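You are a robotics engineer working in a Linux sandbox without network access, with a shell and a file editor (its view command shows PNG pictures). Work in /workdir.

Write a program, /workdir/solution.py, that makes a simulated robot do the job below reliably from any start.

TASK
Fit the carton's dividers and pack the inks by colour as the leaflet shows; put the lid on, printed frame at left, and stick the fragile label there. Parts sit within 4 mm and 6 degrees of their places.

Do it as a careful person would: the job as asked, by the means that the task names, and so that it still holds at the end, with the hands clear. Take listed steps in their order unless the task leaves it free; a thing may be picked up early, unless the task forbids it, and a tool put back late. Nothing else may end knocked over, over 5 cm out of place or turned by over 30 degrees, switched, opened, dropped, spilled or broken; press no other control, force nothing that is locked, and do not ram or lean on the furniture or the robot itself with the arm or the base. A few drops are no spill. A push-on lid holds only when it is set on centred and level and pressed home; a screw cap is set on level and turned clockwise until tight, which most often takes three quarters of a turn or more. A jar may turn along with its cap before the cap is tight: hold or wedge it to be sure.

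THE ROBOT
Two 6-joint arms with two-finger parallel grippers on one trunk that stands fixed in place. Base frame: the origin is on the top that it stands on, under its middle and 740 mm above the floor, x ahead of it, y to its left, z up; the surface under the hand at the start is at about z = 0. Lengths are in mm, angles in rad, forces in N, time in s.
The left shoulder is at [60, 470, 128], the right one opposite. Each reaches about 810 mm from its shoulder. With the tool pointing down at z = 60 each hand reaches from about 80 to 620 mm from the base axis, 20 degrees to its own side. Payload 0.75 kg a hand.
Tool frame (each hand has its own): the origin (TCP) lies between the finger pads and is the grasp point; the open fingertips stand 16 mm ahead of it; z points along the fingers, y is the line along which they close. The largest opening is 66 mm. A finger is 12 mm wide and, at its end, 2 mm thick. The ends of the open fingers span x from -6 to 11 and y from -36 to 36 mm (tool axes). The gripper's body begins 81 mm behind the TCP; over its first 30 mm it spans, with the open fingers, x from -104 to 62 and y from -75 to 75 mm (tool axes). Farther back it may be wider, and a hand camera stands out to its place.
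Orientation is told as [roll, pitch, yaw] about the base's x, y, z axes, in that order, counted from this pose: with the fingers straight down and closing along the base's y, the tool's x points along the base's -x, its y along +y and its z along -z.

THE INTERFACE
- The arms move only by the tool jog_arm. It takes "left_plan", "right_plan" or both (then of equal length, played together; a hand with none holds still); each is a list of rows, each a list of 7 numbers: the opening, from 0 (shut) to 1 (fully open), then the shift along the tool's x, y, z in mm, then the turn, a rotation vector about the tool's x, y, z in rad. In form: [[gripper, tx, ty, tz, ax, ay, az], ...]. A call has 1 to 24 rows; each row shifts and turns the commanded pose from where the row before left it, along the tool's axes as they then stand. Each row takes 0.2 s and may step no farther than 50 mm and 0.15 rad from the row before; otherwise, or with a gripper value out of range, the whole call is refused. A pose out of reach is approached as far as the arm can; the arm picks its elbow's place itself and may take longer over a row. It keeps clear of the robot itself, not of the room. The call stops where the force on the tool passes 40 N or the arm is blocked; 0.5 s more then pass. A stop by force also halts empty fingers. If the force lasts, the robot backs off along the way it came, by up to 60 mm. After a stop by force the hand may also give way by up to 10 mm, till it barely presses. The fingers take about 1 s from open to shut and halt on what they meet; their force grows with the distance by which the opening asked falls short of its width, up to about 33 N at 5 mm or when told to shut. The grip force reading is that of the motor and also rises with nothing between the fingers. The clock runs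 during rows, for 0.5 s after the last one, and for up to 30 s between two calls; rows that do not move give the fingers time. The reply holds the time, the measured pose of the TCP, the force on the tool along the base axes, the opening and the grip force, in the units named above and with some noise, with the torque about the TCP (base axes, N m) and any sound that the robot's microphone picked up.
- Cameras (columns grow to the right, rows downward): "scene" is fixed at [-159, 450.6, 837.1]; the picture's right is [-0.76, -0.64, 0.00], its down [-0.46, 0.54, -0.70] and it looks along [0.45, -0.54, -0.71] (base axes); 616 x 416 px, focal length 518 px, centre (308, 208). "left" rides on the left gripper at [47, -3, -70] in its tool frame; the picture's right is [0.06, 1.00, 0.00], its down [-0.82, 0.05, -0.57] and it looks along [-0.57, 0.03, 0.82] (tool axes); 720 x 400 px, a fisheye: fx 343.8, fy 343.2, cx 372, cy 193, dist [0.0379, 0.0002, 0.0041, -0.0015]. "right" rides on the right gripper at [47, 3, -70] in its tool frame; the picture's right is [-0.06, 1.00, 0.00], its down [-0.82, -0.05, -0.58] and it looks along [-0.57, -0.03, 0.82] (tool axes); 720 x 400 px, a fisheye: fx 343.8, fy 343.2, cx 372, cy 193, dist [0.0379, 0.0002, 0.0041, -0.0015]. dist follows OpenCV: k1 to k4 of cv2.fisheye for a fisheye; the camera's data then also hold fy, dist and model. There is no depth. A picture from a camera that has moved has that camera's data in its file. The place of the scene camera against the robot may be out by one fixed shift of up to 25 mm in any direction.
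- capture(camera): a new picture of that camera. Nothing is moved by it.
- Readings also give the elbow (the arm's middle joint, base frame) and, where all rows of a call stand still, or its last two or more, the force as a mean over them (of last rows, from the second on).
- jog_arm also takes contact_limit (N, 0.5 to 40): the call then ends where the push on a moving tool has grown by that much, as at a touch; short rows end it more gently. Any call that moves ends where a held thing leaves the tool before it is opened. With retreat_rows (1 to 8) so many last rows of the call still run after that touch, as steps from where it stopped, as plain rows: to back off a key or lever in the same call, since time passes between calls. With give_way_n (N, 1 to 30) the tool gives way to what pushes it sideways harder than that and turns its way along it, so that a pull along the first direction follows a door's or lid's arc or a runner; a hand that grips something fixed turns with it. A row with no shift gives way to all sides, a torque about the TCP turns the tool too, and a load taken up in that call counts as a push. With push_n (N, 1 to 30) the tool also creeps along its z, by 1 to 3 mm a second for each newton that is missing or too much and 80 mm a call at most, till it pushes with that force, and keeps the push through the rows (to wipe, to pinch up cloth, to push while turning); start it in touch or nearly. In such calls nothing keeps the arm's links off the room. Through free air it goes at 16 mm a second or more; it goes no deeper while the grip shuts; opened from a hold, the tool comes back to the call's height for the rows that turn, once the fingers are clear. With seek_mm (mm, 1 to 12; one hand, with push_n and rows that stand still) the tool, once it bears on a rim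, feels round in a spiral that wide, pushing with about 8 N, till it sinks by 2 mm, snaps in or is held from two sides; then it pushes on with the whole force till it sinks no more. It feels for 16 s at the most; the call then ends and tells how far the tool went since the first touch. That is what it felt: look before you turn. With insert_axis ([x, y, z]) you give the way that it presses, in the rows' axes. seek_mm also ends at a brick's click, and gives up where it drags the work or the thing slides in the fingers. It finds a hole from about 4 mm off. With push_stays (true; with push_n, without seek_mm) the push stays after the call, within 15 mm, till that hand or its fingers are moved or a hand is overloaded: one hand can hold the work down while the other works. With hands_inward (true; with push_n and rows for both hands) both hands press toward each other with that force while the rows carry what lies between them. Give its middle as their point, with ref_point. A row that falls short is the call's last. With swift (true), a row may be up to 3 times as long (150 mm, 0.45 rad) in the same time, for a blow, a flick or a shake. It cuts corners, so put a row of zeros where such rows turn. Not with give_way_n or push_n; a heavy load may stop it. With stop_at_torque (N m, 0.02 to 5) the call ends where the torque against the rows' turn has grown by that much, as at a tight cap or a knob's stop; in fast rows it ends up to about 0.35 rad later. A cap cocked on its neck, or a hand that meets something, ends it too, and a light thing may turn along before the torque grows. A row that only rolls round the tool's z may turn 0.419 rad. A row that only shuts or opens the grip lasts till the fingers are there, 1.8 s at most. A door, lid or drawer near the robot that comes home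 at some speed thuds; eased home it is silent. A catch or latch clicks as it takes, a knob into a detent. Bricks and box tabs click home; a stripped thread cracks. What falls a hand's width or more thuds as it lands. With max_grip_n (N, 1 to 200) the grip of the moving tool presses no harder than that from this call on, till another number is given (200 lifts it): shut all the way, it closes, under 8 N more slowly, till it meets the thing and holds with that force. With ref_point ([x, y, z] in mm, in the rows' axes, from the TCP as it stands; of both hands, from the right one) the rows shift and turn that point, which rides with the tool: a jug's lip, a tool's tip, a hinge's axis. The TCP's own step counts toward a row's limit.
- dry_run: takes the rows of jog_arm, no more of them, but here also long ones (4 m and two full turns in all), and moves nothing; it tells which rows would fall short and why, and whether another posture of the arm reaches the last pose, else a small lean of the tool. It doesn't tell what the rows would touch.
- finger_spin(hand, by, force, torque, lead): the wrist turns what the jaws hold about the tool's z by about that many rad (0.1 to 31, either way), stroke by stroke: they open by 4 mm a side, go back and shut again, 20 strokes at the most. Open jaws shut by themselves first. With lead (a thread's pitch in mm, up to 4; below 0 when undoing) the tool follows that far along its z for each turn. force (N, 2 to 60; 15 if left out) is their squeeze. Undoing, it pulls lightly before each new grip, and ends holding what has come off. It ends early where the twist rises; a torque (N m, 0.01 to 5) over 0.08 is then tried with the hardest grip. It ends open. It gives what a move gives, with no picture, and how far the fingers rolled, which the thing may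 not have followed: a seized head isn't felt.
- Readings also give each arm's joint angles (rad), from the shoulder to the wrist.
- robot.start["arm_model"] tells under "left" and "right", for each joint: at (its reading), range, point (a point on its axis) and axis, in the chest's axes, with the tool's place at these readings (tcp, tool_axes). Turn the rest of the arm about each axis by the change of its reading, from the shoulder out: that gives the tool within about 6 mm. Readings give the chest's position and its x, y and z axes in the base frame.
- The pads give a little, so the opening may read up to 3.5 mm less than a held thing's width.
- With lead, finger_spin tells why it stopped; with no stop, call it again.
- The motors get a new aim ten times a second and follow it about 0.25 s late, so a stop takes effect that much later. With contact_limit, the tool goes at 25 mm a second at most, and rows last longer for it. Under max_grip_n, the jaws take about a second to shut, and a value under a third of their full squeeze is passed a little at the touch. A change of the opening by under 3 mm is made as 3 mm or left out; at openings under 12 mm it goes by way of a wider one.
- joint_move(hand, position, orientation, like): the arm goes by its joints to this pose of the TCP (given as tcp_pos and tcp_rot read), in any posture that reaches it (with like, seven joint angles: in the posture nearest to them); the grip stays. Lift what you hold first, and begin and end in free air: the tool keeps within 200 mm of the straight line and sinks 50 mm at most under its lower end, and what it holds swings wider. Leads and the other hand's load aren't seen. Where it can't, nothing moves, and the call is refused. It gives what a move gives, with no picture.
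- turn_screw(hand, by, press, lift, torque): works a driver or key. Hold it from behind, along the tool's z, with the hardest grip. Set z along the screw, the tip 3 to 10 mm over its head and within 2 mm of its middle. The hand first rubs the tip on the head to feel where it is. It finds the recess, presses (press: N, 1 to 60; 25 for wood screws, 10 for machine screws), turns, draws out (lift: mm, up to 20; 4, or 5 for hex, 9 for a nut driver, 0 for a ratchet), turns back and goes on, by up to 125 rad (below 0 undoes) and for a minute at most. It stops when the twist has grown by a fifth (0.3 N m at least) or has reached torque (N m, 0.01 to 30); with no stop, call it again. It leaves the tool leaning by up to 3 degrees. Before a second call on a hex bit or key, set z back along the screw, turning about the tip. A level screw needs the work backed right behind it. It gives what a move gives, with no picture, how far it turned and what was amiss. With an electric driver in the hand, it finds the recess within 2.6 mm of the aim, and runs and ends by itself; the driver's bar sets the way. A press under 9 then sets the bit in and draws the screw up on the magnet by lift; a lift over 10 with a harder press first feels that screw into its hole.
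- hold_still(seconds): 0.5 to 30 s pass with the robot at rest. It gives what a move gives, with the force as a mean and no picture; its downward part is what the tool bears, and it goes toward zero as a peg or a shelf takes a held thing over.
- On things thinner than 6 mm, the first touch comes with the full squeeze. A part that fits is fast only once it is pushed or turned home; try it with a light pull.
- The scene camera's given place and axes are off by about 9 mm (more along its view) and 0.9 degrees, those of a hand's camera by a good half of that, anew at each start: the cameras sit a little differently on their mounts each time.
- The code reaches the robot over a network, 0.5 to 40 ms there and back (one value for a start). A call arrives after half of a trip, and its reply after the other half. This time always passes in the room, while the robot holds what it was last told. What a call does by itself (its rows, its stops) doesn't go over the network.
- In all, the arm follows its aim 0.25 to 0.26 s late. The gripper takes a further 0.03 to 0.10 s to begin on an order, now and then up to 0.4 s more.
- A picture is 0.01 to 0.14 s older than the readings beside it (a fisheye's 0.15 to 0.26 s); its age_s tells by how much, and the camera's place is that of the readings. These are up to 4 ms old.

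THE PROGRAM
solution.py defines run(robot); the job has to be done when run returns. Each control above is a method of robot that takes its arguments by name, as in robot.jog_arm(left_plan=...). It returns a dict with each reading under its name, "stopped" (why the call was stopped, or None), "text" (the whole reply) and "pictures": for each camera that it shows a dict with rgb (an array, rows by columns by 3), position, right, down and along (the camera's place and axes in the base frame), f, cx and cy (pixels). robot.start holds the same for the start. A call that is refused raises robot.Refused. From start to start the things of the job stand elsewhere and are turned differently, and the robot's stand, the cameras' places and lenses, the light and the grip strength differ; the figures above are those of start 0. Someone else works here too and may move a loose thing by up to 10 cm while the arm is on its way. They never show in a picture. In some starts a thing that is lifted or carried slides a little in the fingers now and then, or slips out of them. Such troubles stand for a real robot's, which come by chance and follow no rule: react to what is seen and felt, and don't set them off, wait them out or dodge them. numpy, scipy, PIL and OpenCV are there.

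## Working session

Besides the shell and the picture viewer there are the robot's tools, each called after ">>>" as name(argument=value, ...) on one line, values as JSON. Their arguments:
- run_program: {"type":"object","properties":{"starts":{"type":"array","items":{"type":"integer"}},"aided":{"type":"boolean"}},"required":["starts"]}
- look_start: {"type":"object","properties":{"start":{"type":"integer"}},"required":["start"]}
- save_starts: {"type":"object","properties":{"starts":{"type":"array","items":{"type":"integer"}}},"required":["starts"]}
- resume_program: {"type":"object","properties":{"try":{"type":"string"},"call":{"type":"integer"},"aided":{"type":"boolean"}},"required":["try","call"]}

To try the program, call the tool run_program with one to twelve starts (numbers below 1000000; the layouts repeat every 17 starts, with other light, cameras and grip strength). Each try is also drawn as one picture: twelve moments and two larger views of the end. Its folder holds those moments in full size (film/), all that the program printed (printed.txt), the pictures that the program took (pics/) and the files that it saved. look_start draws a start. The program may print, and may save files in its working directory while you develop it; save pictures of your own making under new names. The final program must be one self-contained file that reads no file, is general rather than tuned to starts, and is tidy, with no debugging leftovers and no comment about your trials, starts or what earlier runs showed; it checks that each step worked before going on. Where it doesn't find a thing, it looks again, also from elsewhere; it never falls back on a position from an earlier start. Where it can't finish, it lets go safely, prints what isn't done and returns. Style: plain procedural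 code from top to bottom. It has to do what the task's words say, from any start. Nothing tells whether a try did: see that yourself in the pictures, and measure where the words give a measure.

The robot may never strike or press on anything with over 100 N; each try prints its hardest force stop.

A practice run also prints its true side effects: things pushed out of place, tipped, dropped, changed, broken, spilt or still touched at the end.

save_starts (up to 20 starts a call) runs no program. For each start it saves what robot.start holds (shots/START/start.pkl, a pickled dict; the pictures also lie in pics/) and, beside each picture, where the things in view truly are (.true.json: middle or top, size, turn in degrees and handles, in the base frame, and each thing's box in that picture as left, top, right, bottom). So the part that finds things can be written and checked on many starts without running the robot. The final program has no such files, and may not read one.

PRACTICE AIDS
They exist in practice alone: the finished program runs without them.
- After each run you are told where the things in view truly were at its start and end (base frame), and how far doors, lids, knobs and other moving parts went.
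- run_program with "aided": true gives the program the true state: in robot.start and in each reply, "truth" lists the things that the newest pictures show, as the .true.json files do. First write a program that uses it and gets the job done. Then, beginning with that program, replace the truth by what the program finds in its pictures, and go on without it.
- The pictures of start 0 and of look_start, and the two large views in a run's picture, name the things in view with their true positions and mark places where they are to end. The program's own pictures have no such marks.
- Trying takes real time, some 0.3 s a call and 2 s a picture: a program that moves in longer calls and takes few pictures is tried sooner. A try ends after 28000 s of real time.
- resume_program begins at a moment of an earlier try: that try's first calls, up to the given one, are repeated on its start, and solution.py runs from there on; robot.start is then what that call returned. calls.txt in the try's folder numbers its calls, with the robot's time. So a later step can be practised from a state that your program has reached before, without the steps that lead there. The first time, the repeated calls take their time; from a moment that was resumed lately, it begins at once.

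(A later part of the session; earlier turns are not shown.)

```bash
cd /workdir; cat src/00_head.py src/10_arm.py
```

```text
"""Packs eight ink bottles into a carton with dividers, puts the lid on and sticks the fragile label on it.

The hands first photograph the table from several sides. The edges of the things in these pictures give
both the things' places and the errors of the arms' readings. Every step then looks again from close by.
Poses are 4 x 4 matrices in mm; a thing's own frame lies at the middle of its foot, x along its length.
"""
import cv2
import numpy as np
from numpy.linalg import inv, norm
from scipy.linalg import block_diag
from scipy.optimize import least_squares
from scipy.spatial.transform import Rotation

# The robot.
SIDE = {"left": -1, "right": 1}
OTHER = {"left": "right", "right": "left"}
SHOULDER = {hand: np.array([60.0, -470.0 * side, 128.0]) for hand, side in SIDE.items()}
ELBOW_OFFSET, LINK, HAND, REACH = 59.55, 300.0, 199.8, 592.0
JOINT_LOW = np.array([-2.9, -1.7, 0.5, -2.9, -1.7, -2.95])
JOINT_HIGH = np.array([2.9, 1.17, 2.95, 2.9, 2.1, 2.95])
ERROR_SPREAD = np.repeat([7, 0.015, 0.015, 0.05, 5, 0.004], 3)
CAMERA_PLACE = {hand: (47.25, 2.75 * side, -69.8) for hand, side in SIDE.items()}
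CAMERA_TURN = {hand: Rotation.from_matrix(np.transpose([[-0.06 * side, 0.998, 0], [-0.817, -0.049 * side, -0.575],
                                                        [-0.574, -0.035 * side, 0.818]])).as_rotvec()
               for hand, side in SIDE.items()}
FULL_OPENING = 66.0
PAD = np.array([2.5, 0.0, 8.0])
# One finger in the tool frame, y counted from its pad: its silhouette, the rim of what it hides, and balls that hold it.
FINGER = np.array([[16.5, 20.7, -27.5], [8.46, 0.15, 15.5], [-1.63, 0, 14.9], [-19.7, 5.05, -35]])
FINGER_RIM = np.array([[24, 130, -37], [21, 24, -37], [9, -0.3, 16], [-2, -0.5, 15], [-23, 5.5, -45], [-30, 7.5, -65]])
FINGER_BALLS = np.array([[3, 1, 11, 4], [3, 4, 0, 7], [0, 9, -18, 13], [14, 16, -42, 16], [-14, 16, -42, 16],
                         [0, 18, -65, 26]])
BODY_BALLS = np.array([[0, 55, -96, 24], [0, -55, -96, 24], [0, 0, -100, 36], [55, 0, -84, 30], [-82, 0, -105, 28],
                       [0, 0, -150, 45], [0, 0, -200, 45]])

# The things. Plan: rectangles (x, y, length, width) that show their colour at the heights in levels.
# Bodies: blocks (x, y, length, width, rounding, height) to keep clear of. Width: where the fingers take them.
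CARTON, LID, LABEL, MAT = (189, 93, 55), (198, 102, 50), (46, 74, 0.3), (245, 150, 3)
PITCH, FLOOR = 45.0, 3.0
FAR_EDGE = 560.0
KINDS = {
    "carton": dict(rise=(10, 10), view=250, plan=[(0, 0, 189, 93)], levels=(5, 56), cell=4, period=180, foot=3, width=3, squeeze=12,
                   bodies=[(0, 0, 189, 93, 0, 55)]),
    "rack": dict(plan=[(0, 0, 181, 3), (0, -38, 85, 3), (0, -76, 85, 3), (0, -114, 85, 3)], levels=(15, 45), cell=4,
                 period=360, foot=6, bodies=[(0, -57, 60, 145, 0, 15)]),
    "long divider": dict(rise=(20, 62), view=200, plan=[(0, 0, 181, 3)], levels=(25, 45), cell=3, period=180, foot=6, width=3, squeeze=25,
                         bodies=[(0, 0, 181, 3, 0, 46)]),
    "short divider": dict(rise=(20, 62), view=170, plan=[(0, 0, 85, 3)], levels=(25, 45), cell=3, period=180, foot=6, width=3, squeeze=25,
                          bodies=[(0, 0, 85, 3, 0, 46)]),
    "bottle": dict(rise=(10, 62), view=160, plan=[(0, 0, 16, 16)], levels=(63, 75), cell=2.5, period=1, foot=0, width=23.5, squeeze=25,
                   bodies=[(0, 0, 0, 0, 19, 54), (0, 0, 0, 0, 12, 78)]),
    "lid": dict(rise=(10, 58), view=250, plan=[(0, 0, 198, 102)], levels=(3, 48), cell=4, period=180, foot=0, width=10, squeeze=33,
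                bodies=[(0, 0, 198, 102, 0, 50), (0, 0, 64, 10, 0, 75)]),
    "label": dict(rise=(10, 10), view=160, plan=[(0, 0, 46, 74)], levels=(75,), cell=2, period=180, foot=75.3, width=0.3, squeeze=25,
                  bodies=[(0, 0, 46, 74, 0, 1)]),
    "feeder": dict(bodies=[(0, 0, 120, 118, 0, 75)]),
    "mat": dict(plan=[(0, 0, 245, 150)], levels=(3,), cell=4, period=180, foot=0, bodies=[]),
    "trunk": dict(bodies=[(0, 0, 0, 0, 58, 70), (0, 0, 0, 0, 40, 900), (60, 470, 0, 0, 70, 170), (60, -470, 0, 0, 70, 170)]),
}

# The leaflet, seen from the carton's printed side: the inks from left to right, and the middle of the lid's frame.
BACK_ROW, FRONT_ROW = ("green", "blue", "red", "yellow"), ("red", "yellow", "green", "blue")
FRAME_X = -66.2

# Colours: hue, its range, saturations, values; and the mixes of red, green and blue that bring out an edge.
TABLE_COLOUR = np.array([123.0, 154.0, 134.0])
COLOURS = {"card": (35, 22, (0.2, 0.78), (30, 400)), "white": (0, 180, (0, 0.12), (120, 500)),
           "navy": (212, 25, (0.15, 0.7), (20, 130)), "red": (0, 16, (0.25, 1), (70, 500)),
           "green": (138, 20, (0.36, 1), (60, 500)), "blue": (212, 18, (0.3, 1), (85, 500)),
           "yellow": (64, 21, (0.3, 1), (85, 500))}
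CARD, BRIGHT, WHITE = np.array([1, 0, -1.0]), np.array([0.7, 0.4, 0.1]), np.array([1, -0.9, 0.5])
INK = {"red": np.array([1, -0.5, -0.5]), "green": np.array([-0.8, 1.1, -0.3]),
       "blue": np.array([-0.8, -0.1, 1]), "yellow": np.array([0.6, 0.6, -1])}

# Places, headings and leans of the hands for the first pictures.
SURVEY = {"left": [(190, 400, 260, 0, 0), (350, 280, 230, 0, 0), (170, 190, 260, -0.3, 0.15), (220, 50, 210, 0, 0),
                   (330, 60, 220, 1.4, 0), (300, 220, 230, -1.57, 0.1), (400, 130, 200, -2.5, 0), (300, 270, 180, -1.45, 0.7)],
          "right": [(190, -400, 260, 0, 0), (390, -470, 230, 0, 0), (330, -330, 260, -1.4, 0), (350, -230, 230, 0, 0),
                    (170, -190, 260, 0.3, 0.15), (220, -50, 210, 0, 0), (330, -60, 220, -1.4, 0), (300, -220, 230, 1.57, 0.1),
                    (400, -130, 200, 2.5, 0), (400, -330, 230, 2.7, 0), (300, -470, 250, 2.6, 0), (300, -270, 180, 1.45, 0.7)]}
UP = np.array([0.0, 0.0, 1.0])

world, arms, things = {}, {}, []


class Stuck(Exception):
    """The job cannot go on."""


# ---------------------------------------------------------------- poses and kinematics

def pose(place=(0, 0, 0), turn=(0, 0, 0)):
    """4 x 4 matrix from a position and a rotation vector."""
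    m = np.eye(4)
    m[:3, :3] = cv2.Rodrigues(np.array(turn, float))[0]
    m[:3, 3] = place
    return m


def twist(m):
    """Position and rotation vector of a 4 x 4 matrix."""
    return np.r_[m[:3, 3], Rotation.from_matrix(m[:3, :3]).as_rotvec()]


def upright(x, y, z, yaw=0.0):
    return pose((x, y, z), (0, 0, yaw))


def raised(m, height):
    return pose((0, 0, height)) @ m


def heading(m):
    return np.arctan2(m[1, 0], m[0, 0])


def wrapped(angle, period=2 * np.pi):
    return (angle + period / 2) % period - period / 2


def carried(m, points):
    return np.asarray(points) @ m[:3, :3].T + m[:3, 3]


def pointing(place, yaw, lean=0.0):
    """Tool pose with the fingers down, the camera facing yaw and the fingers leant that way."""
    return upright(*place, yaw) @ pose(turn=(0, np.pi - lean, 0))


def forward(hand, q):
    upper = pose(SHOULDER[hand], (0, 0, q[0])) @ pose(turn=(0, q[1], 0))
    fore = upper @ pose((ELBOW_OFFSET, 0, LINK), (0, q[2], 0)) @ pose((0, 0, LINK), (0, 0, q[3]))
    return fore @ pose(turn=(0, q[4], 0)) @ pose((0, 0, HAND), (0, 0, q[5]))


def inverse(hand, tool, near):
    """Joint angles for a tool pose, with the wrist in the posture nearest to the given angles."""
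    x, y, z = tool[:3, 3] - HAND * tool[:3, 2] - SHOULDER[hand]
    upper, kink = np.hypot(ELBOW_OFFSET, LINK), np.arctan2(ELBOW_OFFSET, LINK)
    bend = np.arccos(np.clip((x * x + y * y + z * z - upper ** 2 - LINK ** 2) / (2 * upper * LINK), -1, 1))
    lift = np.arctan2(np.hypot(x, y), z) - np.arctan2(LINK * np.sin(bend), upper + LINK * np.cos(bend))
    arm = [np.arctan2(y, x), lift - kink, bend + kink]
    m = (pose(turn=(0, 0, arm[0])) @ pose(turn=(0, lift + bend, 0))).T @ tool
    sign = 1 if m[0, 2] * np.cos(near[3]) + m[1, 2] * np.sin(near[3]) > 0 else -1
    return np.r_[arm, np.arctan2(sign * m[1, 2], sign * m[0, 2]), sign * np.arccos(np.clip(m[2, 2], -1, 1)),
                 np.arctan2(sign * m[2, 1], -sign * m[2, 0])]


def within_limits(q):
    return bool(np.all((q > JOINT_LOW) & (q < JOINT_HIGH)))


def joints(hand):
    """The arm's joint angles as the motors read them."""
    reply, side = world["reply"], SIDE[hand]
    tool = pose(reply[hand + "_tcp_pos"], Rotation.from_euler("xyz", reply[hand + "_tcp_rot"]).as_rotvec())
    near = np.array(reply[hand + "_joint angles"])[[0, 1, 3, 4, 5, 6]] * [side, 1, 1, side, 1, side]
    return inverse(hand, tool @ pointing((0, 0, 0), 0), near)


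def base_error(hand, errors):
    return pose(SHOULDER[hand] + errors[12:15], errors[15:18]) @ pose(-SHOULDER[hand])


def true_tool(hand, q, errors):
    """Where the tool truly is at these readings. Errors: camera mount, joint zeros, arm base; six each."""
    return base_error(hand, errors) @ forward(hand, q + errors[6:12])


def mount(hand, errors):
    """The camera's pose in the tool frame."""
    return pose(errors[:3]) @ pose(CAMERA_PLACE[hand], errors[3:6]) @ pose(turn=CAMERA_TURN[hand])


def tool_now(hand):
    return true_tool(hand, joints(hand), arms[hand]["errors"])


def readings_for(hand, tool, near=np.zeros(6)):
    """The joint readings at which the tool truly has this pose."""
    errors = arms[hand]["errors"]
    return inverse(hand, inv(base_error(hand, errors)) @ tool, near) - errors[6:12]


# ---------------------------------------------------------------- moving

def lead(hand, q, way):
    """How far the joints' aim has to lie beyond q, against sag and against friction in the way they go."""
    tool = forward(hand, q)
    reach = np.hypot(*(tool[:2, 3] - 130 * tool[:2, 2] - SHOULDER[hand][:2]))
    sag = np.array([0, 0.038 * reach, 10, 0, 0, 0])
    friction = np.array([3.5, 0.016 * reach, 4.5, 2.5, 3, 4])
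    return (friction * way - sag) / 1000


def drive(hand, path, free=True, **options):
    """Takes the arm through these joint readings. Tells whether it got to the end without a stop."""
    arm, rows = arms[hand], []
    last, aim = joints(hand), forward(hand, arm["aim"])
    for q in path:
        going = np.abs(q - last) > 0.0012
        arm["way"], last = np.where(going, np.sign(q - last), arm["way"]), np.where(going, q, last)
        arm["aim"] = last + lead(hand, last, arm["way"])
        step, aim = inv(aim) @ forward(hand, arm["aim"]), forward(hand, arm["aim"])
        rows.append([arm["opening"] / FULL_OPENING, *twist(step).tolist()])
    for first in range(0, len(rows), 24):
        world["reply"] = world["robot"].jog_arm(**{hand + "_plan": rows[first:first + 24]}, **options)
        if world["reply"]["stopped"]:
            arm["way"], free = np.zeros(6), True
            break
    if free:
        arm["aim"] = joints(hand) + lead(hand, joints(hand), arm["way"])
    return not world["reply"]["stopped"]


def rows_needed(start, end, step):
    change = twist(inv(start) @ end)
    return max(norm(change[:3]) / step, norm(change[3:]) / 0.11)


def straight(start, end, step):
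    count, change = int(rows_needed(start, end, step)) + 1, twist(inv(start) @ end)
    return [start @ pose(*np.split(change * k / count, 2)) for k in range(1, count + 1)]


def follow(hand, tools, **options):
    """Takes the tool through these poses and lets it come to rest."""
    path = [joints(hand)]
    for tool in tools:
        path.append(readings_for(hand, tool, path[-1]))
    return drive(hand, path[1:] + path[-1:], **options)


def slide(hand, target, step=20, **options):
    """Moves the tool along a straight line."""
    return follow(hand, straight(tool_now(hand), target, step), **options)


def settle(hand, target, tolerance=0.7):
    """Moves the tool to a pose and corrects it until the fingertips stand over their place."""
    for _ in range(4):
        if not slide(hand, target):
            return False
        miss = carried(tool_now(hand), PAD) - carried(target, PAD)
        if norm(miss[:2]) < tolerance and abs(miss[2]) < 2.5 * tolerance:
            break
    return True


def lifted(hand, tool, height):
    """The pose raised to at least that height, and drawn in toward the shoulder as far as that needs."""
    tool = raised(tool, max(0, height - tool[2, 3]))
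    wrist = tool[:3, 3] - HAND * tool[:3, 2] - SHOULDER[hand]
    excess = max(0, 1 - np.sqrt(REACH ** 2 - wrist[2] ** 2) / norm(wrist[:2]))
    return pose((*-excess * wrist[:2], 0)) @ tool


def travel(hand, target, height=140):
    """Goes up, across at that height with all joints turning evenly, and down to the target."""
    start = tool_now(hand)
    ends = [readings_for(hand, lifted(hand, tool, height)) for tool in (start, target)]
    marks = [forward(hand, q) for q in np.linspace(*ends, 11)]
    count = int(10 * max(rows_needed(a, b, 32) for a, b in zip(marks, marks[1:]))) + 2
    across = [lifted(hand, true_tool(hand, q, arms[hand]["errors"]), height) for q in np.linspace(*ends, count)]
    return follow(hand, straight(start, across[0], 25) + across[1:] + straight(across[-1], target, 25))


def set_fingers(hand, opening, **options):
    """Opens or shuts the fingers, and gives the opening that they come to."""
    arms[hand]["opening"] = opening
    row = [opening / FULL_OPENING, 0, 0, 0, 0, 0, 0]
    world["reply"] = world["robot"].jog_arm(**{hand + "_plan": [row] * 3}, **options)
    return world["reply"][hand + "_opening"]


def park(hand):
    travel(hand, pointing((230, -430 * SIDE[hand], 260), 0), 200)
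```

```bash
cd /workdir; cat src/20_see.py src/30_cal.py
```

```text
# ---------------------------------------------------------------- pictures

def project(lens, points):
    """Pixels of points given in the camera's frame (fisheye)."""
    off_axis = np.hypot(points[..., 0], points[..., 1]) + 1e-9
    angle = np.arctan2(off_axis, points[..., 2])
    scale = angle * np.polyval([*lens["dist"][::-1], 1], angle ** 2) / off_axis
    return points[..., :2] * scale[..., None] * (lens["f"], lens["fy"]) + (lens["cx"], lens["cy"])


def sample(image, pixels):
    grid = pixels.reshape(len(pixels), -1, 2).astype(np.float32)
    return cv2.remap(image, grid, None, cv2.INTER_LINEAR).reshape(pixels.shape[:-1] + image.shape[2:])


def camera(shot):
    errors = arms[shot["hand"]]["errors"]
    return true_tool(shot["hand"], shot["q"], errors) @ mount(shot["hand"], errors)


def pixels_of(shot, points):
    return project(shot["lens"], carried(inv(camera(shot)), points))


def grid(xs, ys, z):
    return np.stack(np.broadcast_arrays(xs[:, None], ys[None, :], float(z)), -1)


def capture(hand):
    lens = world["robot"].capture(camera=hand)["pictures"][hand]
    return {"hand": hand, "q": joints(hand), "opening": world["reply"][hand + "_opening"], "lens": lens}


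def develop(shot):
    """Masks the hand's own fingers out and evens out the colours by those of the table."""
    lens, hand = shot["lens"], shot["hand"]
    rgb = np.asarray(lens["rgb"], np.float32)
    free = np.zeros(rgb.shape[:2], np.uint8)
    free[3:-3, 3:-3] = 1
    rim = np.vstack([np.linspace(a, b, 12) for a, b in zip(FINGER_RIM, FINGER_RIM[1:])])
    for side in (-1, 1):
        finger = (rim + (0, shot["opening"] / 2, 0)) * (1, side, 1)
        line = project(lens, carried(inv(mount(hand, arms[hand]["errors"])), finger))
        cv2.fillPoly(free, [np.vstack([line, (lens["cx"] + side * 900, 900)]).astype(np.int32)], 0)
    shot["free"] = cv2.erode(free, np.ones((5, 5), np.uint8)).astype(np.float32)
    spots = pixels_of(shot, grid(np.arange(100, 600, 5), np.arange(-560, 400, 5), 0))
    seen = sample(rgb, spots)[sample(shot["free"], spots) > 0.99]
    seen = seen[(seen[:, 1] > 1.04 * seen[:, 0]) & (seen[:, 1] > seen[:, 2]) & (seen[:, 1] > 50)]
    if len(seen) > 200:
        arms[hand]["gain"] = (TABLE_COLOUR / np.median(seen, 0)).astype(np.float32)
    shot["image"] = rgb * arms[hand]["gain"]
    return shot


def has_colour(image, colour):
    hue, saturation, value = np.moveaxis(cv2.cvtColor(image, cv2.COLOR_RGB2HSV), 2, 0)
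    mean_hue, hue_range, saturations, values = COLOURS[colour]
    return ((np.abs(wrapped(hue - mean_hue, 360)) <= hue_range) & (saturation >= saturations[0])
            & (saturation <= saturations[1]) & (value >= values[0]) & (value <= values[1]))


# ---------------------------------------------------------------- finding things roughly, by colour

def gaps(points, others):
    """Distance from each point to the nearest of these things."""
    nearest = np.full(points.shape[:-1], 999.0)
    for other in others:
        local = carried(inv(other["pose"]), points)
        for x, y, length, width, rounding, height in KINDS[other["kind"]]["bodies"]:
            aside = norm(np.maximum(np.abs(local[..., :2] - (x, y)) - (length / 2, width / 2), 0), axis=-1) - rounding
            nearest = np.minimum(nearest, np.hypot(np.maximum(aside, 0), np.maximum(local[..., 2] - height, 0)))
    return nearest


def search(shots, thing, centre=(360, -50), reach=(310, 570)):
    """Best upright pose of a thing by the outline of its colour, and how well that matches (up to 1)."""
    kind = KINDS[thing["kind"]]
    cell = kind["cell"]
    xs, ys = (np.arange(c - r, c + r, cell) for c, r in zip(centre, reach))
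    votes, views = 0, 0
    for shot in shots:
        mask = has_colour(shot["image"], thing["colour"]).astype(np.float32)
        levels = [pixels_of(shot, grid(xs, ys, z)) for z in kind["levels"]]
        seen = np.min([sample(shot["free"], level) for level in levels], 0)
        votes += seen * (2 * np.min([sample(mask, level) for level in levels], 0) - 1)
        views += seen
    untaken = gaps(grid(xs, ys, 0), [other for other in things if other is not thing]) > 5
    votes = (untaken * votes / np.maximum(views, min(len(shots), 3))).astype(np.float32)
    corners = [np.array([[-1, -1], [-1, 1], [1, 1], [1, -1]]) * (length / 2, width / 2) + (x, y)
               for x, y, length, width in kind["plan"]]
    half = int(norm(corners, axis=2).max() / cell) + 7
    best = (None, -1)
    for yaw in np.radians(np.arange(0, kind["period"], 5)):
        turned = np.round(np.dot(corners, upright(0, 0, 0, yaw)[:2, :2].T)[..., ::-1] / cell + half).astype(np.int32)
        inside, hull = np.zeros((2, 2 * half + 1, 2 * half + 1), np.float32)
        cv2.fillPoly(inside, list(turned), 1)
        cv2.fillConvexPoly(hull, cv2.convexHull(np.vstack(turned)), 1)
        ring = cv2.dilate(hull, np.ones((9, 9))) - cv2.dilate(hull, np.ones((3, 3)))
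        match = cv2.filter2D(votes, -1, inside / inside.sum() - ring / ring.sum(), borderType=cv2.BORDER_CONSTANT) / 2
        i, j = np.unravel_index(match.argmax(), match.shape)
        if match[i, j] > best[1]:
            best = (upright(xs[i], ys[j], kind["foot"], yaw), match[i, j])
    return best


# ---------------------------------------------------------------- finding things exactly, by their edges

def edge(start, end, outward, contrast, pitch=4.0):
    """Points along an edge, a row each: place, direction, outward side, and the colour mix that falls across it."""
    length = norm(np.subtract(end, start))
    places = np.linspace(start, end, max(2, int(length / pitch)) + 2)[1:-1]
    return np.c_[places, np.tile(np.r_[np.subtract(end, start) / length, outward, contrast], (len(places), 1))]


def box_edges(eye, size, contrast, top_contrast=None, foot=0.0, bottom=True, pitch=4.0):
    """Silhouette of a box seen from eye, with the near edges of its top if these show."""
    low = np.array([[1, 1, 0], [-1, 1, 0], [-1, -1, 0], [1, -1, 0]]) * np.divide(size, 2) + UP * foot
    high, normals = low + UP * size[2], np.array([[0, 1, 0], [-1, 0, 0], [0, -1, 0], [1, 0, 0]])
    facing = np.sum((eye - high) * normals, 1) / norm(eye - high, axis=1)
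    found = []
    for a in range(-1, 3):
        if facing[a] <= 0:
            found.append(edge(high[a], high[a + 1], normals[a], contrast, pitch))
        elif bottom:
            found.append(edge(low[a], low[a + 1], normals[a] - UP, contrast, pitch))
        if facing[a] > 0.15 and top_contrast is not None:
            found.append(edge(high[a], high[a + 1], normals[a], top_contrast, pitch))
        if facing[a] * facing[a - 1] < 0 and size[2] > 10:
            found.append(edge(low[a], high[a], normals[a] + normals[a - 1], contrast, pitch))
    return np.vstack(found)


def round_edges(eye, radius, low, high, contrast):
    """Silhouette of an upright cylinder seen from eye."""
    distance, toward = np.hypot(*eye[:2]), np.arctan2(eye[1], eye[0])
    grazing = np.arccos(min(1, radius / distance))
    angles = toward + np.linspace(grazing, 2 * np.pi - grazing, 18)
    out = np.c_[np.cos(angles), np.sin(angles), 0 * angles]
    found = [edge(o * radius + UP * low, o * radius + UP * high, o, contrast, 2.5) for o in out[[0, -1]]]
    top = np.c_[out * radius + UP * high, np.cross(UP, out), out, np.tile(contrast + 0.3 * BRIGHT, (len(out), 1))]
    return np.vstack(found + [top])


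def divider_edges(eye, length):
    edges = box_edges(eye, (length, 3, 46), BRIGHT, BRIGHT, bottom=False, pitch=3.0)
    in_slot = (length > 100) & (np.abs(wrapped(edges[:, 0], PITCH)) < 6) & (np.abs(edges[:, 0]) < 60)
    ends = edges[:, 5] != 0
    edges[ends, 9:] = CARD
    return edges[~in_slot & ~(ends & (edges[:, 2] < 15))]


def outline(thing, eye):
    """The edges of a thing that show from eye, all in the thing's own frame."""
    kind = thing["kind"]
    if kind == "fingers":
        found = []
        for side in (-1, 1):
            a, b, c, d = (FINGER + (0, thing["opening"] / 2, 0)) * (1, side, 1)
            found += [edge(a, b, (1, 0, 0), -BRIGHT, 2), edge(b, c, (0, -side, 0), -BRIGHT, 1),
                      edge(c, d, (0, -side, 0), -BRIGHT, 2)]
    elif kind == "carton":
        found = [box_edges(eye, CARTON, CARD, BRIGHT)]
        found += [edge((-85, s * 43.5, 55), (85, s * 43.5, 55), (0, -s, 0), BRIGHT) for s in (-1, 1)]
    elif kind == "rack":
        found = [divider_edges(eye - (0, y, 0), length) + np.eye(12)[1] * y for _, y, length, _ in KINDS[kind]["plan"]]
    elif kind in ("long divider", "short divider"):
        found = [divider_edges(eye, KINDS[kind]["plan"][0][2])]
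    elif kind == "bottle":
        found = [round_edges(eye, 11.7, 61, 78, INK[thing["colour"]])]
    elif kind == "lid":
        found = [box_edges(eye, LID, WHITE, BRIGHT), box_edges(eye, (64, 10, 7.5), -BRIGHT, foot=67.5, pitch=2.0)]
    else:
        found = [box_edges(1000 * UP, LABEL, INK["red"], pitch=2.0)]
    return np.vstack(found)


def edge_pixels(shot, thing, seen_as):
    """The thing's edge points that can be seen, with their pixels and outward normals in the picture."""
    edges = outline(thing, inv(seen_as)[:3, 3])
    pixels, along, out = (project(shot["lens"], carried(seen_as, edges[:, :3] + 0.1 * step))
                          for step in (0, edges[:, 3:6], edges[:, 6:9]))
    normals = (along - pixels)[:, ::-1] * (1, -1)
    normals *= (np.sign(np.sum(normals * (out - pixels), 1)) / (norm(normals, axis=1) + 1e-12))[:, None]
    shows = (sample(shot["free"], pixels) > 0.99) & (norm(along - pixels, axis=1) > 0.012)
    return edges[shows], pixels[shows], normals[shows], shows.mean()


def edge_offsets(shot, edges, pixels, normals, span):
    """How far along its normal the picture's edge lies from each point, and whether there is one."""
    steps = np.arange(-span - 1, span + 1.1, 0.5)
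    line = pixels[:, None] + steps[:, None] * normals[:, None]
    across = (normals[:, ::-1] * (1, -1))[:, None]
    profile = np.einsum("nsc,nc->ns", sum(sample(shot["image"], line + k * across) for k in (-1.5, 0, 1.5)) / 3, edges[:, 9:])
    fall = (profile[:, :-2] - profile[:, 2:]) * (sample(shot["free"], line[:, 1:-1]) > 0.99)
    before, here, after, steps = fall[:, :-2], fall[:, 1:-1], fall[:, 2:], steps[2:-2]
    merit = (here >= before) * (here > after) * np.sqrt(np.maximum(here, 0)) * np.exp(-0.5 * (steps / span) ** 2)
    pick = np.arange(len(edges)), merit.argmax(1)
    between = 0.25 * (before - after)[pick] / np.minimum((before - 2 * here + after)[pick], -1e-6)
    return steps[pick[1]] + between, (merit[pick] > 0) & (here[pick] > 4)


def sight(shot, thing, guess, spread, depth=0.0):
    """Fits a thing's edges in a picture, from a guess of its pose in the camera's frame that is good to
    spread (mm and rad in its own axes) and to the share depth of its distance. None if it is not there."""
    doubt = np.c_[np.diag(spread), depth * np.r_[inv(guess)[:3, 3], 0, 0, 0]]
    seen_as, chance = guess, np.random.default_rng(0)
    for blur, scale in ((4, 1), (3, 0.5), (2, 0.25), (1.2, 0.1)):
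        edges, _, normals, _ = edge_pixels(shot, thing, seen_as)
        if len(edges) < 12:
            return None
        edges, normals = edges[::len(edges) // 100 + 1], normals[::len(edges) // 100 + 1]
        trials = np.vstack([np.zeros(6), scale * chance.normal(size=(500, 7)) @ doubt.T])
        points = edges[:, :3] + trials[:, None, :3] + np.cross(trials[:, None, 3:], edges[:, :3])
        pixels, image = project(shot["lens"], carried(seen_as, points)), cv2.GaussianBlur(shot["image"], (0, 0), blur)
        fall = np.einsum("knc,nc->kn", sample(image, pixels - blur * normals) - sample(image, pixels + blur * normals), edges[:, 9:])
        merit = np.sum(np.tanh(fall / 30) * (sample(shot["free"], pixels) > 0.99), 1)
        seen_as = seen_as @ pose(*np.split(trials[merit.argmax()], 2))
    prior = block_diag(inv(doubt @ doubt.T), 1 / 0.4 ** 2)
    for span in (6, 4, 3, 2, 2):
        edges, pixels, normals, share = edge_pixels(shot, thing, seen_as)
        if len(edges) < 12:
            return None
        offsets, found = edge_offsets(shot, edges, pixels, normals, span)
        slopes = [np.sum((project(shot["lens"], carried(seen_as @ pose(*np.split(step, 2)), edges[:, :3])) - pixels) * normals, 1)
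                  for step in 1e-4 * np.eye(6)]
        slopes = np.c_[np.transpose(slopes) / 1e-4, np.ones(len(edges))]
        so_far, step = np.r_[twist(inv(guess) @ seen_as), 0], np.zeros(7)
        for _ in range(4):
            weighted = slopes.T * found / (1 + (3 * (offsets - slopes @ step) / span) ** 2) ** 2
            step = np.linalg.solve(weighted @ slopes + prior, weighted @ offsets - prior @ so_far)
        seen_as = seen_as @ pose(step[:3], step[3:6])
    fit = np.mean(found & (np.abs(offsets - slopes @ step) < 1))
    covariance = inv(weighted @ slopes + np.diag([1e-4] * 3 + [1] * 3 + [prior[6, 6]]))[:6, :6]
    return {"shot": shot, "thing": thing, "seen_as": seen_as, "covariance": covariance, "fit": fit, "share": share}

# ---------------------------------------------------------------- calibration

def misfit(sighting, expected):
    """A sighting's distance from the pose expected in the camera's frame, in standard deviations."""
    if "weight" not in sighting:
        turn = sighting["seen_as"][:3, :3].T
        sway = np.r_[np.cross(inv(sighting["seen_as"])[:3, 3], turn.T).T, turn] * 0.002
        sighting["weight"] = inv(np.linalg.cholesky(sighting["covariance"] + sway @ sway.T + np.diag([0.3] * 3 + [4e-6] * 3)))
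    return sighting["weight"] @ twist(inv(sighting["seen_as"]) @ expected)


def calibrate(sightings, marks):
    """Finds the arms' errors, and the places of the things in marks, that agree best with all sightings."""
    before = [thing["pose"] for thing in marks]

    def residuals(values):
        for hand, errors in zip(SIDE, np.split(values[:36], 2)):
            arms[hand]["errors"] = errors * ERROR_SPREAD
        for thing, old, (x, y, yaw) in zip(marks, before, values[36:].reshape(-1, 3)):
            thing["pose"] = old @ upright(10 * x, 10 * y, 0, 0.05 * yaw)
        found = [values[:36], 0.1 * values[36:]]
        for sighting in sightings:
            shot = sighting["shot"]
            if sighting["thing"]["kind"] == "fingers":
                expected = inv(mount(shot["hand"], arms[shot["hand"]]["errors"]))
            else:
                expected = inv(camera(shot)) @ sighting["thing"]["pose"]
            found.append(misfit(sighting, expected))
        return np.concatenate(found)

    values = np.r_[arms["left"]["errors"] / ERROR_SPREAD, arms["right"]["errors"] / ERROR_SPREAD, np.zeros(3 * len(marks))]
    for loss in ("soft_l1", "cauchy"):
        values = least_squares(residuals, values, loss=loss, f_scale=2.5, max_nfev=12, ftol=1e-3).x
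    return residuals(values)[len(values):].reshape(-1, 6)


def sight_fingers(shots):
    """The fingers stand still in a hand's pictures, so they show cleanly in the mean of these."""
    hand = shots[0]["hand"]
    image = np.minimum(np.mean([shot["lens"]["rgb"] for shot in shots], 0), 90).astype(np.float32)
    shot = dict(shots[0], image=image, free=np.pad(np.ones_like(image[3:-3, 3:-3, 0]), 3))
    fingers = {"kind": "fingers", "opening": shot["opening"]}
    return sight(shot, fingers, inv(mount(hand, arms[hand]["errors"])), (7, 7, 7, 0.02, 0.02, 0.02))


# ---------------------------------------------------------------- keeping track of the things

def is_good(sighting):
    least = 0.7 if sighting and sighting["thing"]["kind"] in ("carton", "lid") else 0.8
    return bool(sighting) and sighting["fit"] > least and sighting["share"] > 0.45


def sight_at(shot, thing, place, doubt=3.0):
    """A sighting of a thing that stands upright near that place, or None."""
    sighting = sight(shot, thing, inv(camera(shot)) @ place, (doubt, doubt, 1.5, 0.01, 0.01, doubt / 100), 0.005)
    return sighting if is_good(sighting) else None


def standing(sightings, near):
    """The upright pose, as high as near, that agrees best with the sightings."""
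    def residuals(values):
        return np.concatenate([misfit(sighting, inv(camera(sighting["shot"])) @ near @ upright(*values[:2], 0, values[2]))
                               for sighting in sightings] + [[values[2]]])
    x, y, yaw = least_squares(residuals, np.zeros(3), loss="soft_l1", f_scale=2.5).x
    return near @ upright(x, y, 0, yaw)


def put_at(thing, place):
    """Notes a thing's new pose; what sits in it goes along."""
    thing["pose"] = place
    for other in things:
        if other.get("holder") is thing:
            put_at(other, place @ other["seat"])


def facing_like(place, model):
    """The pose, or the pose turned half round, whichever heads more like the model."""
    return place if np.cos(heading(place) - heading(model)) > 0 else place @ upright(0, 0, 0, np.pi)


def refresh(shot, thing):
    """Finds a thing in a picture where it was or else nearby, and tells whether that worked."""
    place = thing["pose"]
    sighting = sight_at(shot, thing, place)
    if not sighting:
        place = facing_like(search([shot], thing, place[:2, 3], (230, 230))[0], place)
        sighting = sight_at(shot, thing, place, 5)
    if sighting:
        put_at(thing, standing([sighting], place))
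    return bool(sighting)


def redness(sighting, points):
    """How much redder than its ground the print at these points of a thing is; None if they are hidden."""
    shot = sighting["shot"]
    pixels = project(shot["lens"], carried(sighting["seen_as"], points))
    if np.mean(sample(shot["free"], pixels)) < 0.9:
        return None
    colours = sample(shot["image"], pixels) + 8
    return np.diff(np.percentile(np.log(colours[..., 0] / colours[..., 1]), [25, 90]))[0]


def print_side(sighting):
    """Above zero if the thing's red print shows on the side where it belongs, below zero if on the other."""
    if sighting["thing"]["kind"] == "carton":
        points, out = grid(np.arange(-84, 80, 1.5), np.arange(6, 30, 1.5), -46.5)[..., [0, 2, 1]], np.array([0, -1, 0])
    else:
        points, out = grid(np.arange(46, 86, 2), np.arange(-20, 21, 2), 50), UP
    eye, total = inv(sighting["seen_as"])[:3, 3], 0
    for sign in (1, -1):
        turn = np.array([sign, sign, 1])
        sight_line = eye - points.mean((0, 1)) * turn
        red = redness(sighting, points * turn)
        if red is not None and sight_line @ (out * turn) > 0.2 * norm(sight_line):
            total += sign * np.clip(red / 0.04 - 2, -1, 1)
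    return total


def add_things(kind, colour, count, shots):
    """Enters the things of a kind that the pictures show best, and gives their sightings."""
    known, tried = len(things), []
    while len(tried) < count + 2 and sum(len(seen) > 3 for _, seen in tried) < count:
        thing = {"kind": kind, "colour": colour, "name": colour + " ink" if kind == "bottle" else kind}
        thing["pose"] = search(shots, thing)[0]
        seen = [sight_at(shot, thing, thing["pose"], 5) for shot in shots]
        tried.append((thing, [sighting for sighting in seen if sighting and sighting["fit"] > 0.85]))
        things.append(thing)
    world.setdefault("dbg", []).append([len(t[1]) for t in tried])
    best = [(thing, seen) for thing, seen in sorted(tried, key=lambda pair: -len(pair[1]))[:count] if seen]
    things[known:] = [thing for thing, _ in best]
    if len(best) < count:
        raise Stuck("not found: " + tried[0][0]["name"])
    for thing, seen in best:
        thing["pose"] = standing(seen, thing["pose"])
    return [sighting for _, seen in best for sighting in seen]


def take_pictures(shift):
    shots = []
    for hand, side in SIDE.items():
        for x, y, z, yaw, lean in SURVEY[hand]:
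            travel(hand, pointing((x + shift, y - side * shift, z), yaw - side * shift / 100, lean))
            shots.append(capture(hand))
        park(hand)
    return shots


def read_table(shots):
    """Calibrates both arms and finds every thing of the job."""
    things[:] = [{"kind": "trunk", "pose": np.eye(4)}]
    sightings = [sight_fingers([shot for shot in shots if shot["hand"] == hand]) for hand in SIDE]
    calibrate(sightings, [])
    carton, rough = {"kind": "carton", "colour": "card"}, []
    for shot in shots:
        place = search([develop(shot)], carton)[0]
        place = facing_like(place, carton.get("pose", place))
        sighting = sight(shot, carton, inv(camera(shot)) @ place, (8, 8, 3, 0.06, 0.06, 0.08), 0.08)
        if is_good(sighting) and sighting["fit"] > 0.88:
            rough.append(sighting)
            carton.setdefault("pose", place)
    if len({sighting["shot"]["hand"] for sighting in rough}) < 2:
        raise Stuck("not found: carton")
    calibrate(sightings + rough, [carton])

    for kind, colour in (("carton", "card"), ("rack", "card"), ("label", "red"), ("lid", "white")):
        sightings += add_things(kind, colour, 1, shots)
        world[kind] = things[-1]
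    calibrate(sightings, things[1:])
    for thing in (world["carton"], world["lid"]):
        thing["print"] = sum(print_side(sighting) for sighting in sightings if sighting["thing"] is thing)
        if thing["print"] < 0:
            thing["pose"] = thing["pose"] @ upright(0, 0, 0, np.pi)
    world["label"]["pose"] = facing_like(world["label"]["pose"], upright(0, 0, 0, -np.pi / 2))
    things.append({"kind": "feeder", "pose": world["label"]["pose"] @ upright(0, 46, -KINDS["label"]["foot"])})
    for _, y, length, _ in KINDS["rack"]["plan"]:
        kind = "long divider" if length > 100 else "short divider"
        things.append({"kind": kind, "name": kind, "colour": "card", "pose": world["rack"]["pose"] @ upright(0, y, 0)})
    for colour in INK:
        add_things("bottle", colour, 2, shots)
    world["mat"] = search(shots, {"kind": "mat", "colour": "navy"}, world["carton"]["pose"][:2, 3], (200, 300))[0]
```

```bash
cd /workdir; cat src/40_plan.py src/90_run.py src/95_dev.py; cat dev/off.py dev/u6.py dev/u4.py dev/build.sh dev/mont.py
```

```text
# ---------------------------------------------------------------- choosing grips and viewpoints

def comfort(hand, tool, opening, others, rise=0):
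    """How well a tool pose suits: the room round the hand, less marks for strain. Far below zero if it won't do."""
    q, above = readings_for(hand, tool), readings_for(hand, raised(tool, rise))
    if not (within_limits(q) and within_limits(above)):
        return -1000
    fingers = FINGER_BALLS + (0, opening / 2, 0, 0)
    balls = np.vstack([fingers, fingers * (1, -1, 1, 1), BODY_BALLS])
    centres, radii = carried(tool, balls[:, :3]), balls[:, 3]
    room = min(np.min(gaps(centres, others) - radii), np.min(centres[:, 2] - radii))
    beyond = np.max(centres[:, 0] + radii - 0.4 * centres[:, 2] - FAR_EDGE)
    strain = 12 * max(0, 0.9 - above[2]) + 15 * max(0, 0.45 - abs(q[4])) + 0.3 * abs(q[5]) + 2 * abs(q[3])
    return min(room, 12) - 100 * (room < 0) - np.clip(beyond / 4, 0, 12) - strain


def gripping(point, yaw, lean):
    """Tool pose with the middle of the pads at that point."""
    return pointing(point, yaw, lean) @ pose(-PAD)


def grips(kind):
    """The ways to take a thing: tool poses in its own frame, each with a mark for how awkward it is."""
    both = (0, np.pi)
    if kind == "bottle":
        return [(gripping((0, 0, 70), 0, lean), 8 * lean) for lean in (0, 0.2, 0.4, 0.6)]
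    if kind == "long divider":
        return [(gripping((0, 0, 38), 0, lean), 8 * abs(lean)) for lean in (0, 0.3, 0.6)]
    if kind == "short divider":
        return [(gripping((x, 0, 39), 0, lean), 8 * lean) for x in (-21, 21) for lean in (0, 0.3, 0.6)]
    if kind == "lid":
        return [(gripping((x, 0, 70), yaw, lean), 8 * lean + abs(x) / 4)
                for x in (0, -16, 16) for yaw in both for lean in (0, 0.25, 0.5, 0.75)]
    return [(gripping((0, y, 47), yaw, lean), 8 * lean) for y in (-45, 45) for yaw in both for lean in (0, 0.3, 0.6)]


def alike(kind, place):
    """All poses in which a thing looks the same as in this one."""
    count = 18 if kind == "bottle" else 2 if "divider" in kind else 1
    return [place @ upright(0, 0, 0, 2 * np.pi * k / count) for k in range(count)]


def choose(thing, goal, hands=tuple(SIDE)):
    """The best hand and grip for taking a thing to a goal, with the poses that the thing has at both ends."""
    kind, best = thing["kind"], {"mark": -50}
    others = [other for other in things if other is not thing and other.get("holder") is not thing]
    for hand in hands:
        for grip, awkward in grips(kind):
            ends = [max(((comfort(hand, place @ grip, KINDS[kind]["width"] + play, others, rise), k, place)
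                         for k, place in enumerate(alike(kind, end))))
                    for end, play, rise in ((thing["pose"], 26, KINDS[kind]["rise"][0]), (goal, 10, KINDS[kind]["rise"][1]))]
            mark = ends[0][0] + ends[1][0] - awkward
            if mark > best["mark"]:
                best = {"mark": mark, "hand": hand, "grip": grip, "from": ends[0][2], "to": ends[1][2]}
    return best if "hand" in best else None


def viewpoints(hand, point, distance, yaw):
    """Tool poses from which the camera sees a point between the open fingers; those heading most like yaw first."""
    found = []
    for turn in np.radians(np.arange(-180, 180, 20)):
        for lean in (0, 0.25, 0.5):
            tool = pointing(point, yaw + turn, lean)
            seen = carried(mount(hand, arms[hand]["errors"]), distance * np.array([0, -0.1, 1]))
            tool = tool @ pose(-seen)
            mark = comfort(hand, tool, FULL_OPENING, things, 10) - 5 * abs(turn) - 14 * lean
            found.append((mark, len(found), tool))
    return [tool for mark, _, tool in sorted(found, reverse=True) if mark > -50]


def look_at(hand, thing, yaw=None):
    """Finds a thing anew from close by; failing that, from farther off and from other sides."""
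    kind = KINDS[thing["kind"]]
    point = carried(thing["pose"], UP * kind["bodies"][-1][5] * 0.8)
    yaw = heading(tool_now(hand)) + np.pi if yaw is None else yaw
    arms[hand]["opening"] = FULL_OPENING
    for distance, turn in ((kind["view"], 0), (290, 0), (290, 1.6), (330, -1.6), (330, np.pi)):
        for tool in viewpoints(hand, point, distance, yaw + turn)[:1]:
            travel(hand, tool)
            if refresh(develop(capture(hand)), thing):
                return
    raise Stuck("lost sight of the " + thing["name"])


# ---------------------------------------------------------------- taking and putting

def take(thing, goal):
    """Grips a thing so that it can be brought to a goal. Gives the plan, with the thing's pose in the tool frame."""
    kind = KINDS[thing["kind"]]
    for _ in range(4):
        plan = choose(thing, goal())
        if not plan:
            raise Stuck("no grip reaches the " + thing["name"])
        hand, before = plan["hand"], thing["pose"]
        use(hand)
        look_at(hand, thing, heading(plan["from"] @ plan["grip"]) + np.pi)
        if norm((thing["pose"] - before)[:3, 3]) > 10:
            continue
        place = pose((thing["pose"] - before)[:3, 3]) @ plan["from"] if thing["kind"] == "bottle" else facing_like(thing["pose"], plan["from"])
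        target = place @ plan["grip"]
        arms[hand]["opening"] = kind["width"] + 24
        travel(hand, raised(target, 24), min(140, tool_now(hand)[2, 3]))
        if slide(hand, raised(target, 8), contact_limit=12) and settle(hand, target, 1.0):
            tool = tool_now(hand)
            width = set_fingers(hand, 0, max_grip_n=kind["squeeze"])
            log("take", thing["name"], hand, width, twist(inv(target) @ tool)[:3], twist(inv(target) @ tool_now(hand))[:3])
            if max(kind["width"] - 4, 0.8) < width < kind["width"] + 2.5:
                slip = twist(inv(target) @ tool) * (1, 0, 1, 0, 1, 0)
                return dict(plan, held=inv(plan["grip"] @ pose(slip[:3], slip[3:])), thing=thing)
        set_fingers(hand, kind["width"] + 24)
        slide(hand, lifted(hand, tool_now(hand), target[2, 3] + 40))
    raise Stuck("could not grip the " + thing["name"])


def let_go(hand, kind):
    set_fingers(hand, KINDS[kind]["width"] + 10)
    slide(hand, raised(tool_now(hand), 26))


def use(hand):
    """Makes room for a hand by parking the other one."""
    if tool_now(OTHER[hand])[1, 3] * SIDE[hand] < 400:
        park(OTHER[hand])


def fit_in(thing, seat):
    """Brings a thing to its seat in the carton."""
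    carton, kind = world["carton"], KINDS[thing["kind"]]
    for _ in range(4):
        hand = choose(thing, carton["pose"] @ seat)["hand"]
        if carton.get("seen by") != hand:
            use(hand)
            look_at(hand, carton)
        plan = take(thing, lambda: carton["pose"] @ seat)
        hand = plan["hand"]
        slide(hand, raised(tool_now(hand), kind["rise"][0]), 12)
        probe(hand, plan, "lifted")
        target = plan["to"] @ inv(plan["held"])
        entry = kind["rise"][1]
        ok = travel(hand, raised(target, entry), plan["grip"][2, 3] + 92)
        probe(hand, plan, "over")
        settle(hand, raised(target, entry - 7))
        e0 = twist(inv(raised(target, entry - 7)) @ tool_now(hand))
        ok2 = slide(hand, raised(target, -3), 8, free=False, contact_limit=10)
        e1 = tool_now(hand)[:3, 3] - target[:3, 3]
        log("put", thing["name"], ok, ok2, e0[:3], e1, world["reply"][hand + "_wrist_force"], world["reply"][hand + "_opening"])
        let_go(hand, thing["kind"])
        thing.update(holder=carton, seat=seat)
        look_at(hand, carton)
        carton["seen by"] = hand
        probe(hand, plan, "done")
        return


def carton_goal():
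    """Where the carton is to stand: on the mat, its print toward the robot, clear of things and in reach of both arms."""
    carton, (mat_x, mat_y) = world["carton"], world["mat"][:2, 3]
    rim = grid(np.linspace(-95, 95, 9), np.linspace(-47, 47, 5), 0)
    others = [other for other in things if other is not carton]
    places = [upright(mat_x + x, mat_y + y, 3, -np.pi / 2) for x in range(-35, 36, 5) for y in range(-80, 81, 5)]
    return max(places, key=lambda place: 6 * min(gaps(carried(place, rim), others).min(), 30) - norm(place[:2, 3] - (260, -15)))


def turn_carton():
    carton = world["carton"]
    goal = carton_goal()
    plan = take(carton, lambda: goal)
    hand, target = plan["hand"], goal @ inv(plan["held"])
    slide(hand, raised(tool_now(hand), 10), 8)
    probe(hand, plan, "lifted")
    travel(hand, raised(target, 10), 47 + 95)
    probe(hand, plan, "over")
    slide(hand, raised(target, -2), 8, free=False, contact_limit=10)
    let_go(hand, "carton")
    put_at(carton, goal)
    look_at(hand, carton)
    carton["seen by"] = hand
    probe(hand, plan, "done")


def pack():
    read_table(take_pictures(0))
    log("survey", world["dbg"], world["carton"]["print"], world["lid"]["print"])
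    checkpoint("survey")
    turn_carton()
    long, *shorts = [thing for thing in things if "divider" in thing["kind"]]
    fit_in(long, upright(0, 0, FLOOR))
    for short, x in zip(shorts, (PITCH, 0, -PITCH)):
        fit_in(short, upright(x, 0, FLOOR, np.pi / 2))
    checkpoint("dividers")
    for row, y in ((BACK_ROW, 0.5), (FRONT_ROW, -0.5)):
        for k in (3, 2, 1, 0):
            loose = [thing for thing in things if thing["kind"] == "bottle" and thing["colour"] == row[k] and "holder" not in thing]
            fit_in(loose[0], upright((k - 1.5) * PITCH, y * PITCH, FLOOR))
    checkpoint("bottles")
    fit_in(world["lid"], upright(0, 0, FLOOR + 78 - 47))
    checkpoint("lid")
    for hand in SIDE:
        park(hand)


def run(robot):
    dev_start(robot)
    world.update(robot=robot, reply=robot.start)
    for hand in SIDE:
        arms[hand] = {"errors": np.zeros(18), "way": np.zeros(6), "opening": FULL_OPENING, "gain": np.float32(1)}
        arms[hand]["aim"] = joints(hand) + lead(hand, joints(hand), 0)
    for hand in SIDE:
        park(hand)
    try:
        pack()
    except Stuck as trouble:
        print("Not done:", trouble)


# ---- DEV ONLY
import pickle, signal, time
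def dev_start(robot):
    signal.alarm(4000)
    np.set_printoptions(precision=1, suppress=True, linewidth=200)
    world["calls"] = 0
def log(*a):
    with open("log.txt", "a") as f:
        print("%5.0f" % world["reply"].get("clock", 0), *a, file=f)
def checkpoint(name):
    log("CHECK", name)
    pickle.dump(({k: v for k, v in world.items() if k != "robot"}, arms, things), open("state_%s.pkl" % name, "wb"))
NAMES = {"carton": "shallow carton", "lid": "carton lid", "label": "fragile label"}
def probe(hand, plan, tag):
    if not world["robot"].start.get("truth"):
        return
    thing = plan["thing"]
    T = world["robot"].capture(camera="scene").get("truth") or []
    T = T + (world["robot"].capture(camera=hand).get("truth") or [])
    est = thing["pose"] if tag == "done" else tool_now(hand) @ plan["held"]
    name = NAMES.get(thing["kind"], thing["name"])
    U = [t for t in T if t["name"].startswith(name)]
    C = [t for t in T if t["name"] == "shallow carton"]
    if not U:
        return log("   ", tag, "not in view")
    u = min(U, key=lambda t: norm(carried(est, UP * t["size"][2] / 2) - t["centre"]))
    d = u["centre"] - carried(est, UP * u["size"][2] / 2)
    c = C[0]["centre"] - carried(world["carton"]["pose"], UP * 27.5) if C else np.zeros(3)
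    log("   ", tag, "true-est", d, "yaw %.0f" % (0 if "ink" in name else wrapped(u["yaw"] - np.degrees(heading(est)), 180)), "tilt", u["tilt"], "| carton", c)
import pickle,sys,time,glob
exec(''.join(open(f).read() for f in sorted(glob.glob('/workdir/src/[0-3]*.py'))))
np.set_printoptions(precision=2,suppress=True,linewidth=220)
def load(s):
    D=pickle.load(open(glob.glob(f'/workdir/runs/*_start{s}/data.pkl')[-1] if isinstance(s,str) else f'/workdir/runs/009_start{s}/data.pkl','rb'))
    for h in SIDE: arms[h]=dict(errors=np.zeros(18),gain=np.ones(3,np.float32))
    for x in D['shots']: x['lens']=x.pop('pic')
    return D['shots'],D['truth']
def draw(shot,sightings,scale=2):
    im=cv2.resize(shot['image'].clip(0,255).astype(np.uint8),None,fx=scale,fy=scale,interpolation=cv2.INTER_CUBIC)
    for g in sightings:
        e,p,n,_=edge_pixels(shot,g['thing'],g['seen_as'])
        if len(e)<2: continue
        o,f=edge_offsets(shot,e,p,n,2)
        for u,k in zip(p,f&(abs(o)<1)): cv2.circle(im,tuple(((u+.5)*scale-.5).round().astype(int).tolist()),1,(255,0,255) if k else (0,255,255),-1)
    return im[::-1,::-1]
def show(ims,cols,scale=1,name='a'):
    ims=[cv2.resize(i,None,fx=scale,fy=scale,interpolation=cv2.INTER_AREA) for i in ims]
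    while len(ims)%cols: ims.append(ims[0]*0)
    cv2.imwrite(f'/workdir/view/{name}.png',np.vstack([np.hstack(ims[k:k+cols]) for k in range(0,len(ims),cols)])[...,::-1])
exec(open('/workdir/dev/off.py').read())
exec(open('/workdir/src/40_plan.py').read())
import json
def layout(s):
    T={}
    for f in glob.glob(f'/workdir/shots/{s}/pics/*.true.json'):
        for t in json.load(open(f))['things']: T[t['name'],tuple(t['centre'])]=t
    things[:]=[dict(kind='trunk',pose=np.eye(4))];world.clear()
    for t in T.values():
        n=t['name'];P=upright(*t['centre'][:2],t['foot_top_z'][0],np.radians(t['yaw']))
        k={'shallow carton':'carton','carton lid':'lid','fragile label':'label'}.get(n,'bottle' if 'ink' in n else n)
        if k in KINDS: things.append(dict(kind=k,name=n,colour=n.split()[0],pose=P));world[k]=things[-1]
    L=world['long divider']['pose'];things.append(dict(kind='rack',pose=L));world['mat']=upright(L[0,3]-72,L[1,3]-250,0)
    things.append(dict(kind='feeder',pose=world['label']['pose']@upright(0,46,-75)))
    for h in SIDE: arms[h]=dict(errors=np.zeros(18))
def d(p): return 'NONE' if not p else '%s%.0f/%.1f'%(p['hand'][0],p['mark'],np.arccos(-p['grip'][2,2]))
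if __name__=='__main__':
  for s in range(17):
    try: layout(s)
    except KeyError as e: print(s,'no',e);continue
    c=world['carton'];g=carton_goal();o=[d(choose(c,g))];put_at(c,g)
    def go(t,seat):
        o.append(d(choose(t,g@seat)));t.update(holder=c,seat=seat,pose=g@seat)
    go(world['long divider'],upright(0,0,3))
    for t,x in zip([t for t in things if t['kind']=='short divider'],(45,0,-45)): go(t,upright(x,0,3,np.pi/2))
    o.append('|')
    for row,y in((BACK_ROW,.5),(FRONT_ROW,-.5)):
        for k in(3,2,1,0):
            L=[t for t in things if t['kind']=='bottle' and t['colour']==row[k] and 'holder' not in t]
            if L: go(L[0],upright((k-1.5)*45,y*45,3))
    o.append('|')
    if 'lid' in world: go(world['lid'],upright(0,0,34))
    print(s,g[:2,3],*o)
exec(open('/workdir/dev/off.py').read())
for s in (1,2,3,4,5,7,13,16):
    shots,T=load(s);t0=time.time();world.clear()
    miss=read_table(shots);o=[]
    for k,n in zip(('carton','rack','lid','label'),('shallow carton','long divider','carton lid','fragile label')):
        u=[x for x in T if x['name']==n];t=world[k]
        if u: o.append(np.r_[t['pose'][:2,3]-u[0]['centre'][:2],wrapped(np.degrees(heading(t['pose']))-u[0]['yaw'])].round(1))
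    print(s,miss,*o,'mat',world['mat'][:2,3],np.degrees(heading(world['mat'])).round(),'print %.1f %.1f'%(world['carton']['print'],world['lid']['print']),round(time.time()-t0))
    B=[min([t['pose'][:2,3]-x['centre'][:2]-o[0][:2] for x in T if x['name'].startswith(t['colour'])],key=norm) for t in things if t['kind']=='bottle']
    print('   ',world['dbg'],norm(B,axis=1).round(1))
#!/bin/sh
cd /workdir; cat src/[0-9]*.py > solution.py; python3 -c "import ast;ast.parse(open('solution.py').read())"; wc -l solution.py
import sys, cv2, numpy as np
# usage: mont.py out scale cols rot files...
out,scale,cols,rot=sys.argv[1],float(sys.argv[2]),int(sys.argv[3]),int(sys.argv[4])
ims=[]
for f in sys.argv[5:]:
    im=cv2.imread(f)
    if rot and 'scene' not in f: im=im[::-1,::-1].copy()
    im=cv2.resize(im,None,fx=scale,fy=scale,interpolation=cv2.INTER_CUBIC if scale>1 else cv2.INTER_AREA)
    cv2.putText(im,f.split('/')[-1],(3,14),0,0.5,(255,0,255),1)
    ims.append(im)
H=max(i.shape[0] for i in ims);W=max(i.shape[1] for i in ims)
ims=[cv2.copyMakeBorder(i,0,H-i.shape[0],0,W-i.shape[1],0) for i in ims]
while len(ims)%cols: ims.append(np.zeros_like(ims[0]))
cv2.imwrite(out,np.vstack([np.hstack(ims[k:k+cols]) for k in range(0,len(ims),cols)]))
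```

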